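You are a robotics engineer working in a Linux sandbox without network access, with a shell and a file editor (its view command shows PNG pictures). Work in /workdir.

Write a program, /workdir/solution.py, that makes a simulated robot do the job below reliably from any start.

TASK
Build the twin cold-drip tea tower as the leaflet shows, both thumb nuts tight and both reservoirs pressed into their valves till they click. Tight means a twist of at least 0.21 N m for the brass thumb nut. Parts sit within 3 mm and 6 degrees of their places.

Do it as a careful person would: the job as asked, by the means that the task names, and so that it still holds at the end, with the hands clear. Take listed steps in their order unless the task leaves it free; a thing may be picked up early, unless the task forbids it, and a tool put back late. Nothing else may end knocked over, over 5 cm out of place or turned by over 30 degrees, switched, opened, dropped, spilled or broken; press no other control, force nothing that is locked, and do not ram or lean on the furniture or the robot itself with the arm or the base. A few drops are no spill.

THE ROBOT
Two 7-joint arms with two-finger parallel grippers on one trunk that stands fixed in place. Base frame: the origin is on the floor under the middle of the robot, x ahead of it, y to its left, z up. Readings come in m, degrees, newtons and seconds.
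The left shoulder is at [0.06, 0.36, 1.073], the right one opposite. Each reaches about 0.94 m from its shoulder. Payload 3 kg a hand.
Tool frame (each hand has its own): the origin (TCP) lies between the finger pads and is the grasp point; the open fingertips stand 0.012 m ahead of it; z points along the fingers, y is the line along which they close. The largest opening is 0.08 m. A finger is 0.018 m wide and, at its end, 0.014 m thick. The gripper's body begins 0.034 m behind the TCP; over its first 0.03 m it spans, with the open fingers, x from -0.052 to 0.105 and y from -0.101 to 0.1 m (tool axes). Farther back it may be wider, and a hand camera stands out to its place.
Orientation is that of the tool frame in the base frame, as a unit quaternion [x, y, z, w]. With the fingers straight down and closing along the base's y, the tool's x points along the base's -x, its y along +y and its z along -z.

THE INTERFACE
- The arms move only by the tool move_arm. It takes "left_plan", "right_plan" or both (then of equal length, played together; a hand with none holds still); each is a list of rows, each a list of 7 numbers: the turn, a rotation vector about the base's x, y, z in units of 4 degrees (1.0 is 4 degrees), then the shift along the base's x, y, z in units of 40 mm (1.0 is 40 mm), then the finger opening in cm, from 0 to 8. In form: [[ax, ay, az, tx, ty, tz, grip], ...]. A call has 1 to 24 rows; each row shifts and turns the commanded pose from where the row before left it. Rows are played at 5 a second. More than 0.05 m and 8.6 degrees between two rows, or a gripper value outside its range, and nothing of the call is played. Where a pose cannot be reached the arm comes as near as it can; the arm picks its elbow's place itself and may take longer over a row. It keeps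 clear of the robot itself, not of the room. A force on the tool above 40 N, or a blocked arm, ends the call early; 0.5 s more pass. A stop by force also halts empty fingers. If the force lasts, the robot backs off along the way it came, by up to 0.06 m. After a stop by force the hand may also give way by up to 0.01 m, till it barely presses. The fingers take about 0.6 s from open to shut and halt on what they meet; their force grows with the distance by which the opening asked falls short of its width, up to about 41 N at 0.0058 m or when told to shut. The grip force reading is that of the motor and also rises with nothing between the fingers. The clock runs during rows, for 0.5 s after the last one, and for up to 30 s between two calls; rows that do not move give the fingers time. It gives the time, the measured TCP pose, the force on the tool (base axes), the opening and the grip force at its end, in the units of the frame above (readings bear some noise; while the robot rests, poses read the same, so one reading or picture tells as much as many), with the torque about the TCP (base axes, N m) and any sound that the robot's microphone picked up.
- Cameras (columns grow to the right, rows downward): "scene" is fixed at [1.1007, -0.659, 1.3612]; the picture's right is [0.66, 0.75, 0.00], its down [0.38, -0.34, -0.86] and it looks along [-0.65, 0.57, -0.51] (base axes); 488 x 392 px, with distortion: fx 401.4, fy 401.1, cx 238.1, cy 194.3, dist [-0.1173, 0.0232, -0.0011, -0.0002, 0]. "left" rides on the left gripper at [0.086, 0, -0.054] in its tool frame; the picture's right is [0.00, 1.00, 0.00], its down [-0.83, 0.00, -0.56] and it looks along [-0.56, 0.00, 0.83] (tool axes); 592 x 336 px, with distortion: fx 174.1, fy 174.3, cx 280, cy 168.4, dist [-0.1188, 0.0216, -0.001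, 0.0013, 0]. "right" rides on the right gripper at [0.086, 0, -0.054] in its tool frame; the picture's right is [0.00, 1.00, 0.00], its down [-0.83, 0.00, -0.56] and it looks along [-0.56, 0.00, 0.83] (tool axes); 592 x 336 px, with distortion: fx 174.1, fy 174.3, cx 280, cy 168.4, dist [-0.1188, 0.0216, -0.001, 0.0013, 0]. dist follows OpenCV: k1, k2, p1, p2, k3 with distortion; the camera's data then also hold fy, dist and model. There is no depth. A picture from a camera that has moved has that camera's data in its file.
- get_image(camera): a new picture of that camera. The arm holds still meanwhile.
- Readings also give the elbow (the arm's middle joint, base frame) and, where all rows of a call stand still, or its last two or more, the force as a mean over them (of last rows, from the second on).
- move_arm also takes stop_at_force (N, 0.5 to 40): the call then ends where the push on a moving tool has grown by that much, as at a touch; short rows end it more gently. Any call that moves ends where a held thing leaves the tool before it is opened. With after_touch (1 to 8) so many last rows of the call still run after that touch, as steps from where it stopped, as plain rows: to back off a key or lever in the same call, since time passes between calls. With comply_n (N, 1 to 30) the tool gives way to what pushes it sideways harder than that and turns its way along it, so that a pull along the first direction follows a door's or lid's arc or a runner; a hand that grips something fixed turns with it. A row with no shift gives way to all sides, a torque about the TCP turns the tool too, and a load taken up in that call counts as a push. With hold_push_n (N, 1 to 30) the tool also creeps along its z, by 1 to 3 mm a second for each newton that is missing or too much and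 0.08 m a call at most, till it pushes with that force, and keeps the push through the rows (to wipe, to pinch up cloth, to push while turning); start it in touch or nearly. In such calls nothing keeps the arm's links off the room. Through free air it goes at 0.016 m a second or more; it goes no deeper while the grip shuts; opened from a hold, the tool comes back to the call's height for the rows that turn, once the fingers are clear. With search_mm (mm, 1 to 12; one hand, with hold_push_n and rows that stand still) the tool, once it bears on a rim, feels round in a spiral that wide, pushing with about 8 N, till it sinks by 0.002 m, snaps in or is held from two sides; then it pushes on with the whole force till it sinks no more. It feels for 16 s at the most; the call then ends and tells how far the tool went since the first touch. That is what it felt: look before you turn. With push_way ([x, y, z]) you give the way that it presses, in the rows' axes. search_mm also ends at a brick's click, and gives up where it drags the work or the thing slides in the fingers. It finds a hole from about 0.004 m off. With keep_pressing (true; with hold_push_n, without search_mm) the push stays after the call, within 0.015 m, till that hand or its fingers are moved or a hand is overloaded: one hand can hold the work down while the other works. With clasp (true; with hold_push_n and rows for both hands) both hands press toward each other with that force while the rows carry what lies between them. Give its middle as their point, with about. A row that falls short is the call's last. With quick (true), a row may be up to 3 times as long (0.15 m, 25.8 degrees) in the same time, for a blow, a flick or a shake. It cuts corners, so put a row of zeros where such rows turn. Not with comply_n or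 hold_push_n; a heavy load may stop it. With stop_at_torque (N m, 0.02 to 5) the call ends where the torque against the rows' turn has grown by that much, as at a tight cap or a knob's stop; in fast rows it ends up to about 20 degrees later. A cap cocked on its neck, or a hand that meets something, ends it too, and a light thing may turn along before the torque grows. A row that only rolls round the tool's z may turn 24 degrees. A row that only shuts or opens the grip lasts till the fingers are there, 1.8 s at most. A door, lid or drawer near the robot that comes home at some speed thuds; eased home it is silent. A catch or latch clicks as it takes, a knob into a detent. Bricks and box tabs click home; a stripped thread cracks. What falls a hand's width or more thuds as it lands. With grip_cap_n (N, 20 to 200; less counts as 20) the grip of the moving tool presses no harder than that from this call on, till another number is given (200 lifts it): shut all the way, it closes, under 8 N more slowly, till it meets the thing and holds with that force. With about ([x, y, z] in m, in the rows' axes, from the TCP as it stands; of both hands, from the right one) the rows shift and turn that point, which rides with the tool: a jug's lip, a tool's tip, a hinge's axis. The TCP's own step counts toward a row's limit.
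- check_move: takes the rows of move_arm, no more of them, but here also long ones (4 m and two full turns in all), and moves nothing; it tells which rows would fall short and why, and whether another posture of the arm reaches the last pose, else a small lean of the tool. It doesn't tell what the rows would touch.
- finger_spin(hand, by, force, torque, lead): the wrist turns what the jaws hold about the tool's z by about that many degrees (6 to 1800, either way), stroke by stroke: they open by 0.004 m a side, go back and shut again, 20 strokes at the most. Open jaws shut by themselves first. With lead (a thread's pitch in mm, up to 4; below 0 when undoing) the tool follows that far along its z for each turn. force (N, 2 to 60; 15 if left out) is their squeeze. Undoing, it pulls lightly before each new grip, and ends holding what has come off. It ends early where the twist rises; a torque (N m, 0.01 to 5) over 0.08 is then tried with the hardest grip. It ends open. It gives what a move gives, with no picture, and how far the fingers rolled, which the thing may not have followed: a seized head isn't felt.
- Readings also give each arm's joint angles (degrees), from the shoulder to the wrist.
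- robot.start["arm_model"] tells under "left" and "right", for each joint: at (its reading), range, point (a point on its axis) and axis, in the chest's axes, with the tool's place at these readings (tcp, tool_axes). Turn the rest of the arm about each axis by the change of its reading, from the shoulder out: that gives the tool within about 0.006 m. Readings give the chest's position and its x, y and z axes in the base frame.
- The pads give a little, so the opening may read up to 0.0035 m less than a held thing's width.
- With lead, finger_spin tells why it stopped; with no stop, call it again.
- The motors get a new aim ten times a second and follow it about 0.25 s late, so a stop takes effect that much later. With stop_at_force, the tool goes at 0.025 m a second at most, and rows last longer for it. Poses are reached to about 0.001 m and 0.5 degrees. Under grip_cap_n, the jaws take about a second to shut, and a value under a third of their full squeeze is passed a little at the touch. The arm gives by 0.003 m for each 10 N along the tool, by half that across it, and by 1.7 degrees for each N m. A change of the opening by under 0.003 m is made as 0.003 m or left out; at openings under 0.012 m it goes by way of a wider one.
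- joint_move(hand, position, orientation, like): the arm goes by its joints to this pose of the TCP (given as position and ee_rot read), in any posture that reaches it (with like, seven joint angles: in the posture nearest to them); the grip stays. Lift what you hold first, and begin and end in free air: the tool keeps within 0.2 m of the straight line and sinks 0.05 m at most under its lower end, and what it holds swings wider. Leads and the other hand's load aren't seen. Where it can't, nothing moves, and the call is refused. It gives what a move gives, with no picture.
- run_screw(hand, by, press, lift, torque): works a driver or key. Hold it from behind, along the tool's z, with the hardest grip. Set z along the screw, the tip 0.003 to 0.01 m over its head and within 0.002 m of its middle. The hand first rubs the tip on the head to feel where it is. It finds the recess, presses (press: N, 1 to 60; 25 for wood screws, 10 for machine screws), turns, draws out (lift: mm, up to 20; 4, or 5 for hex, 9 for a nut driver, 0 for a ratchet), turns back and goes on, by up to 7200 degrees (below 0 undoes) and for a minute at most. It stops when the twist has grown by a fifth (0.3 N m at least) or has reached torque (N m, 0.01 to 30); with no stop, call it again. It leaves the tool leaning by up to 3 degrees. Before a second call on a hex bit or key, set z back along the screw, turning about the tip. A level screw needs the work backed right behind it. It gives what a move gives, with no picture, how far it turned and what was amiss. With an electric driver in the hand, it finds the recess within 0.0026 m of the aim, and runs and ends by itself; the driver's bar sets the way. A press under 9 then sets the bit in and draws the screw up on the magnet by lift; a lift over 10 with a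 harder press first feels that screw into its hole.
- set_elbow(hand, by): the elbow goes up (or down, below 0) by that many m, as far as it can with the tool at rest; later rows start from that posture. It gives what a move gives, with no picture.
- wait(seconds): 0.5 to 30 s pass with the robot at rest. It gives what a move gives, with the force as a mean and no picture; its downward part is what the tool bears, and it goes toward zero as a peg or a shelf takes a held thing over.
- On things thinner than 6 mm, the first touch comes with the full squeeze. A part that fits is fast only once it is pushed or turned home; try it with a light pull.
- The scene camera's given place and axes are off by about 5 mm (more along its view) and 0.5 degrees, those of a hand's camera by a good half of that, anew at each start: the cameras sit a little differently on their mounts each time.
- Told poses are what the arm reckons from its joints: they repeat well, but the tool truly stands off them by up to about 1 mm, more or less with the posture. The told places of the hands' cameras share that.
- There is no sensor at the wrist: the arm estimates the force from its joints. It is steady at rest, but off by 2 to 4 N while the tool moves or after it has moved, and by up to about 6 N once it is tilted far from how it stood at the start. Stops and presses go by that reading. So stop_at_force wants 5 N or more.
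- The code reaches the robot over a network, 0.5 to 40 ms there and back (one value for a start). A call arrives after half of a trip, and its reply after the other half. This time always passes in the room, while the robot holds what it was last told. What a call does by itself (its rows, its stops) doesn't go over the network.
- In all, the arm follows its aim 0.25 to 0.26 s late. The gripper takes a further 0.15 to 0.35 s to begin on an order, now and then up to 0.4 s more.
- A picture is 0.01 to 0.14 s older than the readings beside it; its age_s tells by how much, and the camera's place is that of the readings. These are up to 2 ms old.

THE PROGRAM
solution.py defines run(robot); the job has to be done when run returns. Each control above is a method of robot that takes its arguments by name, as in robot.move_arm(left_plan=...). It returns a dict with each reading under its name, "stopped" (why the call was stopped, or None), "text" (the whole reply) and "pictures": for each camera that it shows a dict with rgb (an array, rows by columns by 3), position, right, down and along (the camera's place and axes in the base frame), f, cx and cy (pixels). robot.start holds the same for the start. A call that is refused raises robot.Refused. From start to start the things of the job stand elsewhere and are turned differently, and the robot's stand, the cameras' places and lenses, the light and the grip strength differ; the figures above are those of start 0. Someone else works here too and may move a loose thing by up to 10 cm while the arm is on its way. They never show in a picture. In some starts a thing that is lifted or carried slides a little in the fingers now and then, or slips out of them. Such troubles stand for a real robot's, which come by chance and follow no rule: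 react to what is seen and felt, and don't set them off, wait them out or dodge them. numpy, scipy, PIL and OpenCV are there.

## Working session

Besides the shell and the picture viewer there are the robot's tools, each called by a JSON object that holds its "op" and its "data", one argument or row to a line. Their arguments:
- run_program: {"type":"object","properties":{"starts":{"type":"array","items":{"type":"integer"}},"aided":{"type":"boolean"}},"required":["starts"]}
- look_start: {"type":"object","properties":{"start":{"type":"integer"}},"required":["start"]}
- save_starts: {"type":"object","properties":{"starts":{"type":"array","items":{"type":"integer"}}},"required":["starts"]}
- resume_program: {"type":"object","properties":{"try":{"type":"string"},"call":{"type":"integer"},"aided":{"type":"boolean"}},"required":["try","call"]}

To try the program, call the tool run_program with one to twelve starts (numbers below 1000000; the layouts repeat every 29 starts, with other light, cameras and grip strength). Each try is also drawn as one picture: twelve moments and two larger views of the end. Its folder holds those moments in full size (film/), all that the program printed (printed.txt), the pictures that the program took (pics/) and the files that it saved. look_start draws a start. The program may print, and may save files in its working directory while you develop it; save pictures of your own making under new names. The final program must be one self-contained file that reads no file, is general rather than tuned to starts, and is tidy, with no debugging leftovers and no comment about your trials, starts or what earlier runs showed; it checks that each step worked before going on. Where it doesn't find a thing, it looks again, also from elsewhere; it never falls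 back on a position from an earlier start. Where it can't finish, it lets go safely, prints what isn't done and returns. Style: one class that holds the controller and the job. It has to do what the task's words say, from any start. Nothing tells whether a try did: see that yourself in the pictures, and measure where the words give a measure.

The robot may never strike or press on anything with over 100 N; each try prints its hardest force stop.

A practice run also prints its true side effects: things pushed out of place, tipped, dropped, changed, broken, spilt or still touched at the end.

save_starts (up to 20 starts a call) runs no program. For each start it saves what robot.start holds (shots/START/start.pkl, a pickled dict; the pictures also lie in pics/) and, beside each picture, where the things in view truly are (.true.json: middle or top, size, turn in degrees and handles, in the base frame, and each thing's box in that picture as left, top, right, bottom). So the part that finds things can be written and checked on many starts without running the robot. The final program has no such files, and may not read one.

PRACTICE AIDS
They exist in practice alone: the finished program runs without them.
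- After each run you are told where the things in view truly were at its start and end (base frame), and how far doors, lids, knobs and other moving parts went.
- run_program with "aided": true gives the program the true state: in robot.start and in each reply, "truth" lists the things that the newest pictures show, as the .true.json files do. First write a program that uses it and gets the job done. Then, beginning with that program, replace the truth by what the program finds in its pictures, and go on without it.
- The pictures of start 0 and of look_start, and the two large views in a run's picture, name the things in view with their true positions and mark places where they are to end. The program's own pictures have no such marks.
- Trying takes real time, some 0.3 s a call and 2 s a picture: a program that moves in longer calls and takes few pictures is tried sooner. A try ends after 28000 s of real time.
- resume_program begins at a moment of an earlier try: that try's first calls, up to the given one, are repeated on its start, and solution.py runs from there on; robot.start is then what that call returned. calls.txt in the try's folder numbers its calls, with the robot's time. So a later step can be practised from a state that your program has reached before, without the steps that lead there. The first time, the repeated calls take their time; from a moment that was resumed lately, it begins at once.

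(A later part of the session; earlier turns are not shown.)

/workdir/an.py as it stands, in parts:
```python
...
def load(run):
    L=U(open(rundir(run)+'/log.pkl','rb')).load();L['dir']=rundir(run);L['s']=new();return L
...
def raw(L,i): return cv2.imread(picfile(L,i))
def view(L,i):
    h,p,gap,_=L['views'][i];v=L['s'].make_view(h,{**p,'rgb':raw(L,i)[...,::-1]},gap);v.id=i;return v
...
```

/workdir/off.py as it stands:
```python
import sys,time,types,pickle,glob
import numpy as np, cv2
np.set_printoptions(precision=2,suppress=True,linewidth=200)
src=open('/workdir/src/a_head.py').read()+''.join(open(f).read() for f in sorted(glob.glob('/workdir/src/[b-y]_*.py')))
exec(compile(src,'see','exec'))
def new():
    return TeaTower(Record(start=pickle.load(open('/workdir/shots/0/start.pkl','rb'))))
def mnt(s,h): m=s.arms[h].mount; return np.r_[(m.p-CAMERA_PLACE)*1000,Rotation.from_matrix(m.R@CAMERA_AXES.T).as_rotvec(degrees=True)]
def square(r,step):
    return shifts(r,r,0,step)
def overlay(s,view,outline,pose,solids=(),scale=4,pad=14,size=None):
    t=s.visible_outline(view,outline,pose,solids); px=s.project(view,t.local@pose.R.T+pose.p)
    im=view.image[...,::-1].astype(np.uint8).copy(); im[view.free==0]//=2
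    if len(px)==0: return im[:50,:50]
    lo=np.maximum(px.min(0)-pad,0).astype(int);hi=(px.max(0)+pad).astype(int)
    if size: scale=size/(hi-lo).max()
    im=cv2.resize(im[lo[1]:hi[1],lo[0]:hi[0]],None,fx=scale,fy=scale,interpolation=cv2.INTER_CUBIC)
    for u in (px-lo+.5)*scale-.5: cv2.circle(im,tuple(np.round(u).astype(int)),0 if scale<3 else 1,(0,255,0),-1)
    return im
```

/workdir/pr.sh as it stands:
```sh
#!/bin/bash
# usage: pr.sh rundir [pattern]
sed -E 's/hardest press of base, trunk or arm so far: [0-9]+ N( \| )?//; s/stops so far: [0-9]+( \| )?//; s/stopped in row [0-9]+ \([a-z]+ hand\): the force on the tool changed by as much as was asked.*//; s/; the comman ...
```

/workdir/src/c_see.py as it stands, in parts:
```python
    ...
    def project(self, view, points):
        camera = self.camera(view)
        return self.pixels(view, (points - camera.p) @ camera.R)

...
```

View /workdir/start0/pics/000_scene.png

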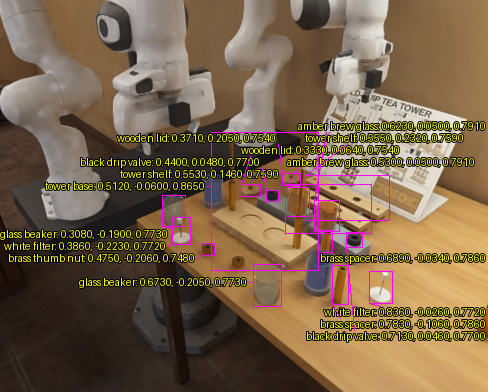

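```bash
cd /workdir; export W=200; ./pr.sh 021_start30 | awk '/TAKE #89/,/TAKE #133/' ; ./pr.sh 021_start30 | awk '/TAKE #339/,/END/'
```

```text
TAKE #89 t137 real313 shelf left [615. 166. 766.] tilt 0 along 35 aside 0 roll 0 yaws -177 0 gap 4.2 
     approach.locate #94 p [615.1 165.4 766.8] d [-0.3 -0.5  0.6] [-0.   -0.   -0.02] q1.00 n211
     is_there     #94 p [615.1 165.4 766.8] d [ 0.  0. -0.] [-0. -0. -0.] q1.00 n211
     approach.locate #96 p [615.1 165.6 767.3] d [0.  0.2 0.5] [ 0.02 -0.02  0.02] q0.98 n466
     is_there     #96 p [615.1 165.6 767.2] d [-0.  -0.  -0.1] [ 0.01 -0.01  0.02] q0.98 n257
   lower #98 797.3->767.3 at 766.7  F [0.0, 0.4, 1.1] M [0.1, -0.01, 0.11] w63.5
     is_there     #99 p [614.9 165.5 767.2] d [-0.2 -0.  -0.1] [0.   0.03 0.  ] q0.90 n228
   fingers 0.0 -> 51.9 gf 43.5
     take         #101 p [35.2  0.5 -0.4] d [-0.2  0.5  0.2] [-0.13 -0.07  0.38] q0.91 n221
   lower #102 766.8->801.8 at 801.7  F [0.4, 0.9, -3.5] M [0.04, 0.08, -0.04] w51.9
 FIT #102 shelf 0.0
     check_grip   #106 p [35.1  0.6 -0.3] d [-0.1  0.   0.1] [-0.    0.01  0.01] q0.28 n68
     check_grip   #106 p [35.5  0.4  3.2] d [ 0.3 -0.1  3.6] [-0.04 -3.55 -0.13] q0.91 n215
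   !SLID #106 [35.5  0.4  3.2] tilt 3.4 w51.6 true-belief [0.4 0.2 0.9] tilt 3
     check_grip   #109 p [35.6  0.4  3.2] d [ 0. -0.  0.] [-0.    0.01 -0.01] q0.90 n213
     check_grip   #109 p [35.6  0.4  3.3] d [ 0. -0.  0.] [-0.28  0.04 -0.05] q0.90 n213
   grip #109 [35.5  0.4  3.2] tilt 3.4 w51.6 true-belief [ 0.2  0.4 -0.1] tilt 3
     check_grip   #113 p [35.5  0.4  3.3] d [-0. -0.  0.] [-0.    0.   -0.01] q0.88 n208
     check_grip   #113 p [35.5  0.4  3.3] d [-0.1 -0.   0.1] [-0.2  -0.03 -0.06] q0.90 n211
   grip #113 [35.5  0.4  3.3] tilt 3.8 w51.6 true-belief [ 0.2  0.6 -0.1] tilt 4
     check_grip   #117 p [35.5  0.4  3.3] d [ 0.  0. -0.] [ 0.   -0.01  0.  ] q0.88 n207
     check_grip   #117 p [35.5  0.4  3.3] d [0. 0. 0.] [ 0.25 -0.14 -0.01] q0.89 n208
   grip #117 [35.5  0.4  3.3] tilt 3.7 w51.6 true-belief [0.5 0.4 0.1] tilt 4
     find_tower   #117 p [509.9 -66.3 766. ] d [ 0.9  0.3 -0. ] [ 0.   0.  -0.1] q0.91 n92
     aim          #117 p [509.9 -66.3 990.4] d [ 0.  -0.   0.4] [0.01 0.03 0.02] q0.87 n146
     check_grip   #121 p [35.5  0.4  3.4] d [-0. -0.  0.] [ 0.    0.01 -0.01] q0.89 n208
     check_grip   #121 p [35.5  0.4  3.3] d [-0.  -0.  -0.1] [-0.19  0.16 -0.  ] q0.89 n209
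   grip #121 [35.5  0.4  3.3] tilt 0.5 w51.6 true-belief [0.4 0.3 0.3] tilt 0
     aim          #121 p [509.9 -66.3 990.4] d [ 0.  -0.   0.4] [0.01 0.03 0.02] q0.87 n146
     check_grip   #123 p [35.5  0.4  3.3] d [ 0.  0. -0.] [-0.  0.  0.] q0.91 n215
     check_grip   #123 p [35.5  0.4  3.2] d [ 0. -0. -0.] [-0.02  0.05  0.02] q0.91 n215
   grip #123 [35.5  0.4  3.3] tilt 0.3 w51.6 true-belief [-0.4  0.4 -0.1] tilt 1
     aim          #123 p [509.9 -66.3 990.4] d [ 0.  -0.   0.4] [0.01 0.03 0.02] q0.87 n146
   home 867.7
   lower #126 1009.7->985.7 at 985.2  F [-0.9, -0.4, -0.6] M [0.05, -0.1, 0.0] w51.6
   lower #128 985.7->873.7 at 872.7  F [0.2, 0.7, -0.4] M [-0.1, 0.03, 0.04] w51.6
   lower #129 873.7->855.7 at 868.4 TOUCH F [0.2, 1.1, -0.1] M [-0.02, -0.08, 0.02] w51.6
   fingers 62.0 -> 61.8 gf 0.1
     misplaced    #133 p [510.1 -67.4 866.8] d [ 0.2 -1.   0.3] [-0.    0.03 -0.06] q0.88 n210
TAKE #133 t211 real485 brew glass left [528.  48. 832.] tilt 0 along 0 aside 0 roll 0 yaws -58 -41 gap 21.1 
TAKE #339 t502 real1203 shelf left [612. 252. 766.] tilt -20 along -95 aside -5 roll 4 yaws 2 -180 gap 5.0 
     approach.locate #344 p [612.2 251.8 766.6] d [ 0.5 -0.   0.5] [-0.    0.01 -0.  ] q1.00 n250
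     is_there     #344 p [612.2 251.8 766.6] d [ 0.  0. -0.] [-0.    0.01  0.  ] q1.00 n250
     approach.locate #346 p [611.9 251.9 767. ] d [-0.3  0.1  0.5] [-0.    0.08  0.03] q0.97 n529
     is_there     #346 p [612.  252.  767.1] d [0.1 0.1 0. ] [-0.    0.07  0.02] q0.94 n280
   lower #348 799.4->769.4 at 769.7  F [0.5, 1.1, 1.5] M [-0.05, 0.22, 0.07] w73.7
     is_there     #349 p [611.9 251.9 767.2] d [ 0.  -0.   0.1] [0.01 0.03 0.01] q0.84 n254
   fingers 0.0 -> 51.9 gf 43.6
     take         #351 p [-89.    0.8  35.3] d [ 0.1  0.8 -0.2] [-0.66  0.21 -1.35] q0.87 n236
   lower #352 769.7->804.7 at 804.3  F [0.3, 0.1, -2.6] M [0.12, 0.13, -0.03] w51.9
 FIT #352 shelf 0.0
     check_grip   #356 p [-89.    0.8  35.3] d [ 0. -0.  0.] [-0.    0.05 -0.01] q0.95 n257
     check_grip   #356 p [-89.1   0.9  35.9] d [-0.1  0.1  0.6] [-0.1   0.28 -0.06] q0.93 n249
   grip #356 [-89.    0.8  35.3] tilt 0.3 w51.9 true-belief [ 0.1 -1.2  0.6] tilt 0
     check_grip   #358 p [-89.    0.8  35.4] d [ 0.  -0.   0.1] [-0.    0.06 -0.01] q0.90 n243
     check_grip   #358 p [-89.6   1.   36.3] d [-0.6  0.2  1. ] [-0.08  0.33 -0.12] q0.91 n247
   !SLID #358 [-89.6   1.   36.3] tilt 0.3 w51.9 true-belief [ 0.3 -1.5 -0. ] tilt 0
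     check_grip   #360 p [-89.6   1.   36.3] d [0. 0. 0.] [0.   0.01 0.01] q0.90 n242
     check_grip   #360 p [-89.6   1.   36.3] d [-0.  -0.   0.1] [ 0.13  0.04 -0.01] q0.91 n245
   grip #360 [-89.6   1.   36.3] tilt 0.3 w51.9 true-belief [ 0.4 -1.3  0.5] tilt 0
     check_grip   #362 p [-89.6   1.   36.4] d [ 0. -0.  0.] [-0.    0.01  0.  ] q0.94 n252
     check_grip   #362 p [-89.2   0.9  36.2] d [ 0.5 -0.1 -0.1] [-0.19  0.09  0.09] q0.94 n252
   grip #362 [-89.6   1.   36.3] tilt 0.3 w51.9 true-belief [ 0.9 -1.5  0.5] tilt 0
     find_tower   #362 p [509.4 -67.8 766. ] d [-0.  -0.6  0. ] [ 0.01 -0.03  0.1 ] q0.71 n849
     aim          #362 p [509.4 -67.2 990.4] d [0.  0.5 0.4] [-0.   -0.01 -0.26] q0.77 n108
     check_grip   #365 p [-89.6   1.   36.4] d [ 0.  -0.   0.1] [-0.    0.02  0.  ] q0.93 n250
     check_grip   #365 p [-89.2   0.9  36.4] d [ 0.4 -0.1  0. ] [-0.22  0.12  0.1 ] q0.94 n254
   grip #365 [-89.2   0.9  36.4] tilt 0.5 w51.9 true-belief [ 0.2 -1.2  0.3] tilt 0
     aim          #365 p [509.4 -67.2 990.3] d [0.1 0.6 0.3] [-0.01 -0.   -0.22] q0.75 n137
     check_grip   #367 p [-89.2   0.9  36.4] d [0. 0. 0.] [0.   0.01 0.01] q0.94 n252
     check_grip   #367 p [-89.    0.8  36.4] d [ 0.2 -0.1  0. ] [-0.02  0.06  0.09] q0.93 n250
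   grip #367 [-89.2   0.9  36.4] tilt 0.3 w51.9 true-belief [ 0.3 -1.5  0. ] tilt 0
     aim          #367 p [509.5 -67.1 990.4] d [0.1 0.6 0.4] [-0.  -0.  -0.2] q0.68 n148
   home 976.0
   lower #370 1011.0->987.0 at 986.9  F [2.0, -0.7, 1.8] M [0.11, 0.32, 0.16] w51.6
   lower #371 987.0->964.0 at 978.3 TOUCH F [0.9, 0.6, 1.2] M [0.09, 0.19, 0.08] w51.6
   fingers 62.0 -> 61.8 gf 0.0
     misplaced    #375 p [510.6 -67.8 975.1] d [ 1.1 -0.6  1.6] [-0.01  0.02  0.66] q0.43 n123
     misplaced    #383 p [509.8 -66.6 974.4] d [0.3 0.5 0.9] [-0.01  0.03 -0.28] q0.30 n301
     misplaced    #383 p [513.  -67.2 979.7] d [ 3.6 -0.   6.2] [0.01 0.18 0.81] q0.30 n304
Not done: a nut is not fitted; a nut is not fitted; a valve is not fitted; a valve is not fitted; a reservoir is not fitted; a reservoir is not fitted; a lid is not fitted; a lid is not fitted.
END #385 t573 real1379 filled 10
```

```bash
cd /workdir; export W=200; ./pr.sh 021_start32 | awk '/TAKE #88/,/TAKE #143/' | grep -v '^     '; ./pr.sh 021_start39 | awk '/TAKE #162/,/TAKE #219/' | grep -vE '^     (check_grip|is_there)'
```

```text
TAKE #88 t136 real319 shelf left [674. 182. 767.] tilt 0 along 25 aside 0 roll 0 yaws 2 -5 gap 5.0 
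   lower #96 798.1->768.1 at 768.6  F [1.6, 2.5, -0.2] M [-0.37, 0.07, -0.11] w63.5
   fingers 0.0 -> 51.8 gf 34.6
   lower #100 768.5->803.5 at 803.5  F [1.6, 0.2, -3.5] M [-0.08, 0.19, -0.03] w51.8
 FIT #100 shelf 0.0
  !TRUTH #103 shelf [0.514, 0.007, 1.027] tilt 5 off 6
   !SLID #103 [25.9  0.2  5.1] tilt 4.7 w51.8 true-belief [ 0.  -2.1  1.1] tilt 5
  !TRUTH #107 shelf [0.724, -0.004, 1.026] tilt 5 off 2
   grip #107 [26.1  0.2  5.1] tilt 4.7 w51.8 true-belief [-0.2 -1.4  1.5] tilt 5
  !TRUTH #111 shelf [0.651, -0.116, 1.027] tilt 5 off 2
   grip #111 [25.9  0.2  5.2] tilt 4.7 w51.8 true-belief [-0.2 -1.2  0.9] tilt 5
  !TRUTH #115 shelf [0.5, -0.152, 1.026] tilt 5 off 2
   grip #115 [25.9  0.2  5.2] tilt 5.1 w51.8 true-belief [ 0.1 -1.3  1.3] tilt 5
   grip #119 [25.8  0.2  5.1] tilt 0.2 w51.8 true-belief [ 0.4 -1.5  1. ] tilt 0
   grip #121 [25.7  0.2  5.2] tilt 0.1 w51.8 true-belief [ 0.2 -1.3  1.2] tilt 0
   home 869.5
   lower #124 1011.5->987.5 at 987.3  F [1.4, 0.6, 2.4] M [-0.18, 0.38, -0.02] w51.8
   lower #125 987.5->875.5 at 981.9 TOUCH F [3.3, 0.4, -0.1] M [-0.2, 0.31, -0.13] w51.8
   #126 move_arm: the left tool went since the first touch: [0.0001, 0.0005, -0.0003] | stopped in row 2 (left hand): it sank and bears again, or is held from two sides
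  !TRUTH #127 shelf [0.605, -0.081, 0.973] tilt 5 off 3
   !SLID #127 [25.7  0.2  2.7] tilt 4.5 w51.8 true-belief [-0.3 -2.   0.6] tilt 5
   lower #129 982.7->958.7 at 981.6 TOUCH F [3.0, 1.2, 2.6] M [-0.09, 0.2, -0.06] w51.8
   #130 move_arm: the left tool went since the first touch: [0.0, -0.0001, -0.0002] | stopped in row 2 (left hand): it sank and bears again, or is held from two sides
   !SLID #131 [25.3  0.2  0.4] tilt 4.6 w51.8 true-belief [-0.2 -1.8  0.7] tilt 5
   lower #133 982.6->958.6 at 981.4 TOUCH F [2.8, 1.4, 1.5] M [-0.22, 0.32, -0.11] w51.8
   #134 move_arm: the left tool went since the first touch: [-0.0017, -0.0003, -0.0771]
   !SLID #135 [24.4  0.2 -1.7] tilt 3.8 w51.8 true-belief [ 0.9 -1.4  0.9] tilt 4
   lower #138 905.3->881.3 at 880.2  F [0.8, 2.2, 0.8] M [-0.33, 0.16, 0.02] w51.8
   lower #139 881.3->856.6 at 870.4 TOUCH F [2.8, 0.0, 0.4] M [-0.02, 0.13, 0.05] w51.8
   fingers 62.0 -> 61.8 gf 0.1
TAKE #143 t234 real572 brew glass left [602.  45. 832.] tilt 0 along 0 aside 0 roll 0 yaws -54 -41 gap 20.0 
TAKE #162 t260 real580 shelf left [648. 277. 767.] tilt 0 along 25 aside 0 roll 0 yaws -2 1 gap 4.5 
     approach.locate #168 p [648.  277.8 767.1] d [0.1 0.7 0.6] [ 0.    0.   -0.08] q1.00 n214
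     approach.locate #170 p [648.1 278.4 767.6] d [0.1 0.6 0.5] [0.02 0.01 0.1 ] q0.86 n412
   lower #172 797.6->767.6 at 767.3  F [0.3, 1.2, 3.0] M [-0.06, 0.17, 0.0] w63.5
   fingers 0.0 -> 52.1 gf 33.3
     take         #175 p [25.   0.3 -0.5] d [0.1 0.3 0. ] [ 0.13 -0.12 -0.07] q0.93 n221
   lower #176 767.2->802.2 at 802.9  F [1.3, 0.2, -0.3] M [-0.18, 0.05, -0.04] w52.1
 FIT #176 shelf 0.0
   grip #179 [25.1  0.2 -0.5] tilt 0.6 w52.1 true-belief [ 1.8 -0.5  0.5] tilt 1
   grip #181 [25.1  0.2 -0.5] tilt 0.1 w52.1 true-belief [ 1.8 -1.2  0.5] tilt 0
   grip #183 [25.1  0.2 -0.5] tilt 0.1 w52.1 true-belief [ 1.8 -1.   0.7] tilt 0
   grip #185 [24.9  0.3 -0.4] tilt 0.5 w52.1 true-belief [ 1.6 -0.8  0.1] tilt 1
     find_tower   #185 p [592.4   8.7 766. ] d [ 0.9  0.4 -0. ] [-0.   -0.    0.09] q0.74 n52
     aim          #185 p [592.4   8.6 990.6] d [-0.  -0.1  0.6] [ 0.   -0.01  0.01] q0.84 n111
   grip #188 [24.9  0.3 -0.5] tilt 0.4 w52.1 true-belief [ 2.  -0.3  0.9] tilt 0
     aim          #188 p [592.4   8.6 990.6] d [-0.  -0.1  0.6] [ 0.   -0.01  0.01] q0.84 n111
   grip #190 [24.9  0.3 -0.5] tilt 0.1 w52.1 true-belief [ 1.3 -1.1  0.5] tilt 0
     aim          #190 p [592.4   8.6 990.6] d [-0.  -0.1  0.6] [ 0.   -0.01  0.01] q0.84 n111
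   home 866.1
   lower #193 1008.1->984.1 at 983.3  F [3.4, 0.5, 3.0] M [-0.08, 0.44, 0.1] w52.1
   lower #194 984.1->872.1 at 978.9 TOUCH F [0.5, -0.5, 2.4] M [0.07, -0.06, 0.09] w52.1
   #195 move_arm: the left tool went since the first touch: [-0.0003, -0.0064, -0.0167] | stopped in row 2 (left hand): it sank and bears again, or is held from two sides
   !SLID #196 [27.1  0.3 -3.5] tilt 3.9 w52.1 true-belief [ 2.1 -1.   1. ] tilt 4
   lower #198 963.1->939.1 at 962.4 TOUCH F [4.2, -3.6, 0.7] M [-0.2, 0.16, 0.18] w52.1
   #199 move_arm: the left tool went since the first touch: [0.0, 0.0002, -0.0798] | 
   !SLID #200 [26.5 -0.1 -4.8] tilt 2.1 w52.1 true-belief [ 1.3 -0.6  0.9] tilt 2
   lower #202 883.1->859.1 at 881.4 TOUCH F [-1.0, -1.3, 1.2] M [0.05, -0.08, 0.26] w52.1
   #203 move_arm: the left tool went since the first touch: [-0.0007, -0.0006, -0.0031] | stopped in row 2 (left hand): it sank and bears again, or is held from two sides
   !SLID #204 [28.   0.  -7.3] tilt 1.8 w52.1 true-belief [ 0.  -1.4  3.2] tilt 0
   lower #206 865.7->850.4 at 865.0 TOUCH F [3.1, -1.5, 0.7] M [0.02, 0.32, 0.17] w52.1
   fingers 62.0 -> 61.9 gf 0.0
     misplaced    #210 p [592.2   7.3 866. ] d [-0.2 -1.3 -0.5] [-0.   -0.01 -0.21] q0.30 n74
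     misplaced    #219 p [591.    6.7 866.7] d [-1.4 -1.9  0.2] [-0.   -0.03 -0.33] q0.43 n396
     misplaced    #219 p [590.6   3.8 867. ] d [-1.8 -4.8  0.5] [ 0.01 -0.06 -0.23] q0.88 n812
TAKE #219 t371 real901 shelf left [591.   4. 867.] tilt 0 along 25 aside 0 roll 0 yaws 1 1 gap 18.3 
```

```bash
cd /workdir; export OMP_NUM_THREADS=1; python - <<'E'
from an import *
A=load('021_start32');B=load('021_start39');C=load('021_start30')
ims=[raw(A,121),raw(A,127),raw(B,196),raw(C,367)]
cv2.imwrite('v/a.png',cv2.resize(np.vstack([np.hstack(ims[:2]),np.hstack(ims[2:])]),None,fx=1.3,fy=1.3,interpolation=cv2.INTER_CUBIC))
for L,ids in((A,(119,121,127,131,135)),(B,(188,190,196,200)),(C,(121,123,365,367))):
    for e in L['log']:
        if e['what']=='look' and e['id'] in ids: print(e['id'],'sent',(e['sent'][0]*1e3).round(2),e['sent'][1].round(2),'got-sent',((e['got'][0]-e['sent'][0])*1e3).round(2),(e['got'][1]-e['sent'][1]).round(2))
E
```

```text
119 sent [ 630.61  -82.13 1033.5 ] [-5.46  4.84 -0.4 ] got-sent [-0.    0.12 -0.08] [ 0.37 -0.04 -0.05]
121 sent [ 630.52  -82.16 1014.49] [-5.38  4.71 -0.24] got-sent [-0.11 -0.25  0.22] [-0.21  0.02 -0.18]
127 sent [630.5  -82.1  981.56] [-5.41  4.79 -0.37] got-sent [0.68 0.56 0.16] [ 0.05 -0.22 -0.31]
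131 sent [630.06 -82.11 981.36] [-5.4   0.12 -0.19] got-sent [0.66 0.22 0.19] [-0.01 -0.02  0.2 ]
135 sent [629.59 -82.06 981.37] [-5.38 -4.5  -0.14] got-sent [ -1.19   0.09 -77.09] [ 0.52 -8.12  0.81]
188 sent [ 617.33    8.64 1030.12] [ 0.71 -0.15 -0.11] got-sent [-0.4  -0.08  0.07] [ 0.24 -0.31 -0.19]
190 sent [ 617.34    8.68 1011.1 ] [ 0.77 -0.14 -0.02] got-sent [-0.11 -0.34  0.48] [ 0.19  0.09 -0.09]
196 sent [617.7    2.88 962.16] [ 0.77 -0.14 -0.02] got-sent [-0.02 -0.07 -0.1 ] [-0.56  1.92 -0.61]
200 sent [617.2    4.18 962.36] [ 0.8  -2.11 -0.07] got-sent [ -0.06  -0.85 -80.28] [-1.17 -1.01  1.54]
121 sent [ 545.55  -66.66 1031.61] [ 0.15  3.58 -0.44] got-sent [-0.46  0.1   0.12] [0.1  0.14 0.22]
123 sent [ 545.53  -66.62 1012.66] [ 0.15  3.42 -0.63] got-sent [-0.28  0.06  0.02] [ 0.09 -0.15 -0.21]
365 sent [ 606.1   -66.47 1033.07] [-181.68  -20.46    4.14] got-sent [ 0.06  0.72 -0.19] [0.33 0.12 0.18]
367 sent [ 605.76  -66.38 1014.04] [-181.54  -20.58    3.89] got-sent [ 0.31 -0.53  0.22] [-0.27  0.02  0.3 ]
```

View /workdir/v/a.png

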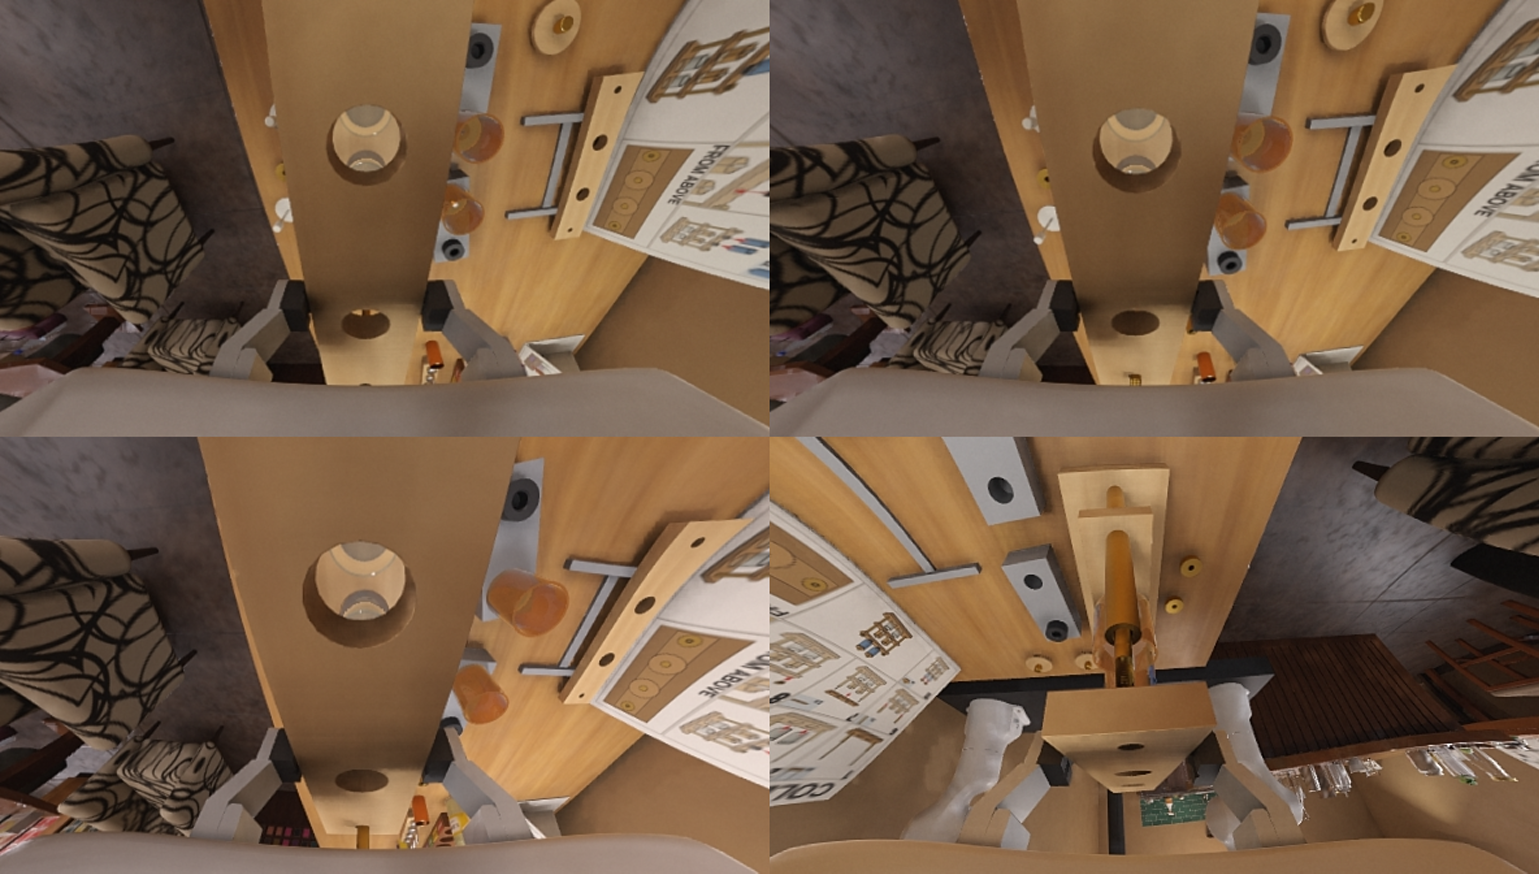

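```bash
cd /workdir; export OMP_NUM_THREADS=1; python - <<'E'
from an import *
L=load('021_start36');s=L['s']
looks=[e for e in L['log'] if e['what']=='look' and 96<e['id']<135]
ims=[]
for e in looks:
    v=view(L,e['id']);s.arms[v.hand].mount=e['mount']
    T=[t for t in L['views'][e['id']][3] if t['name']=='glass beaker' and t['tilt']>20]
    px=s.project(v,np.array([[0.965,-0.155,0.768]]))[0]
    print(e['id'],v.hand,v.p.round(3),px.round(),T and (T[0]['centre'],T[0]['yaw'],T[0]['tilt']))
    if 30<px[0]<560 and 30<px[1]<300 and v.p[0]>0.6:
        x,y=px.astype(int);ims.append(cv2.resize(raw(L,e['id'])[y-30:y+30,x-30:x+30],None,fx=6,fy=6,interpolation=cv2.INTER_CUBIC))
cv2.imwrite('v/a.png',np.vstack([np.hstack(ims[:4]),np.hstack(ims[4:8])]))
for c in L['calls']:
    if 93<c[0]<99: print(c[0],c[3]['t'],c[3]['right_position'],c[3]['stopped'],c[3].get('heard'),len(c[2].get('right_plan',[])))
E
```

```text
103 left [0.31 0.14 1.06] [212. 264.] ([0.965, -0.155, 0.768], 64.0, 90)
104 right [ 0.31 -0.15  1.06] [281. 267.] ([0.965, -0.155, 0.768], 64.0, 90)
106 left [0.42 0.15 1.06] [204. 252.] ([0.965, -0.155, 0.768], 64.0, 90)
107 right [ 0.42 -0.15  1.06] [279. 253.] ([0.965, -0.155, 0.768], 64.0, 90)
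109 left [0.53 0.14 1.06] [194. 234.] ([0.965, -0.155, 0.768], 64.0, 90)
110 right [ 0.53 -0.15  1.06] [281. 238.] ([0.965, -0.155, 0.768], 64.0, 90)
112 left [0.64 0.14 1.06] [184. 215.] ([0.965, -0.155, 0.768], 64.0, 90)
113 right [ 0.64 -0.15  1.06] [280. 216.] ([0.965, -0.155, 0.768], 64.0, 90)
115 left [0.74 0.14 1.06] [174. 190.] ([0.965, -0.155, 0.768], 64.0, 90)
116 right [ 0.74 -0.16  1.06] [281. 191.] ([0.965, -0.155, 0.768], 64.0, 90)
120 left [0.34 0.16 1.06] [206. 261.] ([0.965, -0.155, 0.768], 64.0, 90)
121 right [ 0.34 -0.17  1.06] [284. 264.] ([0.965, -0.155, 0.768], 64.0, 90)
123 left [0.45 0.16 1.06] [196. 246.] ([0.965, -0.155, 0.768], 64.0, 90)
124 right [ 0.45 -0.17  1.06] [285. 250.] ([0.965, -0.155, 0.768], 64.0, 90)
126 left [0.56 0.16 1.06] [189. 230.] ([0.965, -0.155, 0.768], 64.0, 90)
127 right [ 0.56 -0.17  1.06] [285. 232.] ([0.965, -0.155, 0.768], 64.0, 90)
129 left [0.67 0.16 1.06] [177. 208.] ([0.965, -0.155, 0.768], 64.0, 90)
130 right [ 0.67 -0.17  1.06] [284. 210.] ([0.965, -0.155, 0.768], 64.0, 90)
132 left [0.77 0.16 1.06] [164. 182.] ([0.965, -0.155, 0.768], 64.0, 90)
133 right [ 0.77 -0.17  1.06] [286. 183.] ([0.965, -0.155, 0.768], 64.0, 90)
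94 141.8 [0.8727, -0.1121, 0.8018] None None 3
96 144.0 [0.8729, -0.1124, 0.8376] None None 8
97 145.2 [0.8732, -0.1126, 0.9551] stopped in row 4 (right hand): the held thing left the tool; the commanded pose is now the measured one None 7
98 147.1 [0.8733, -0.1129, 0.9855] None None 7
```

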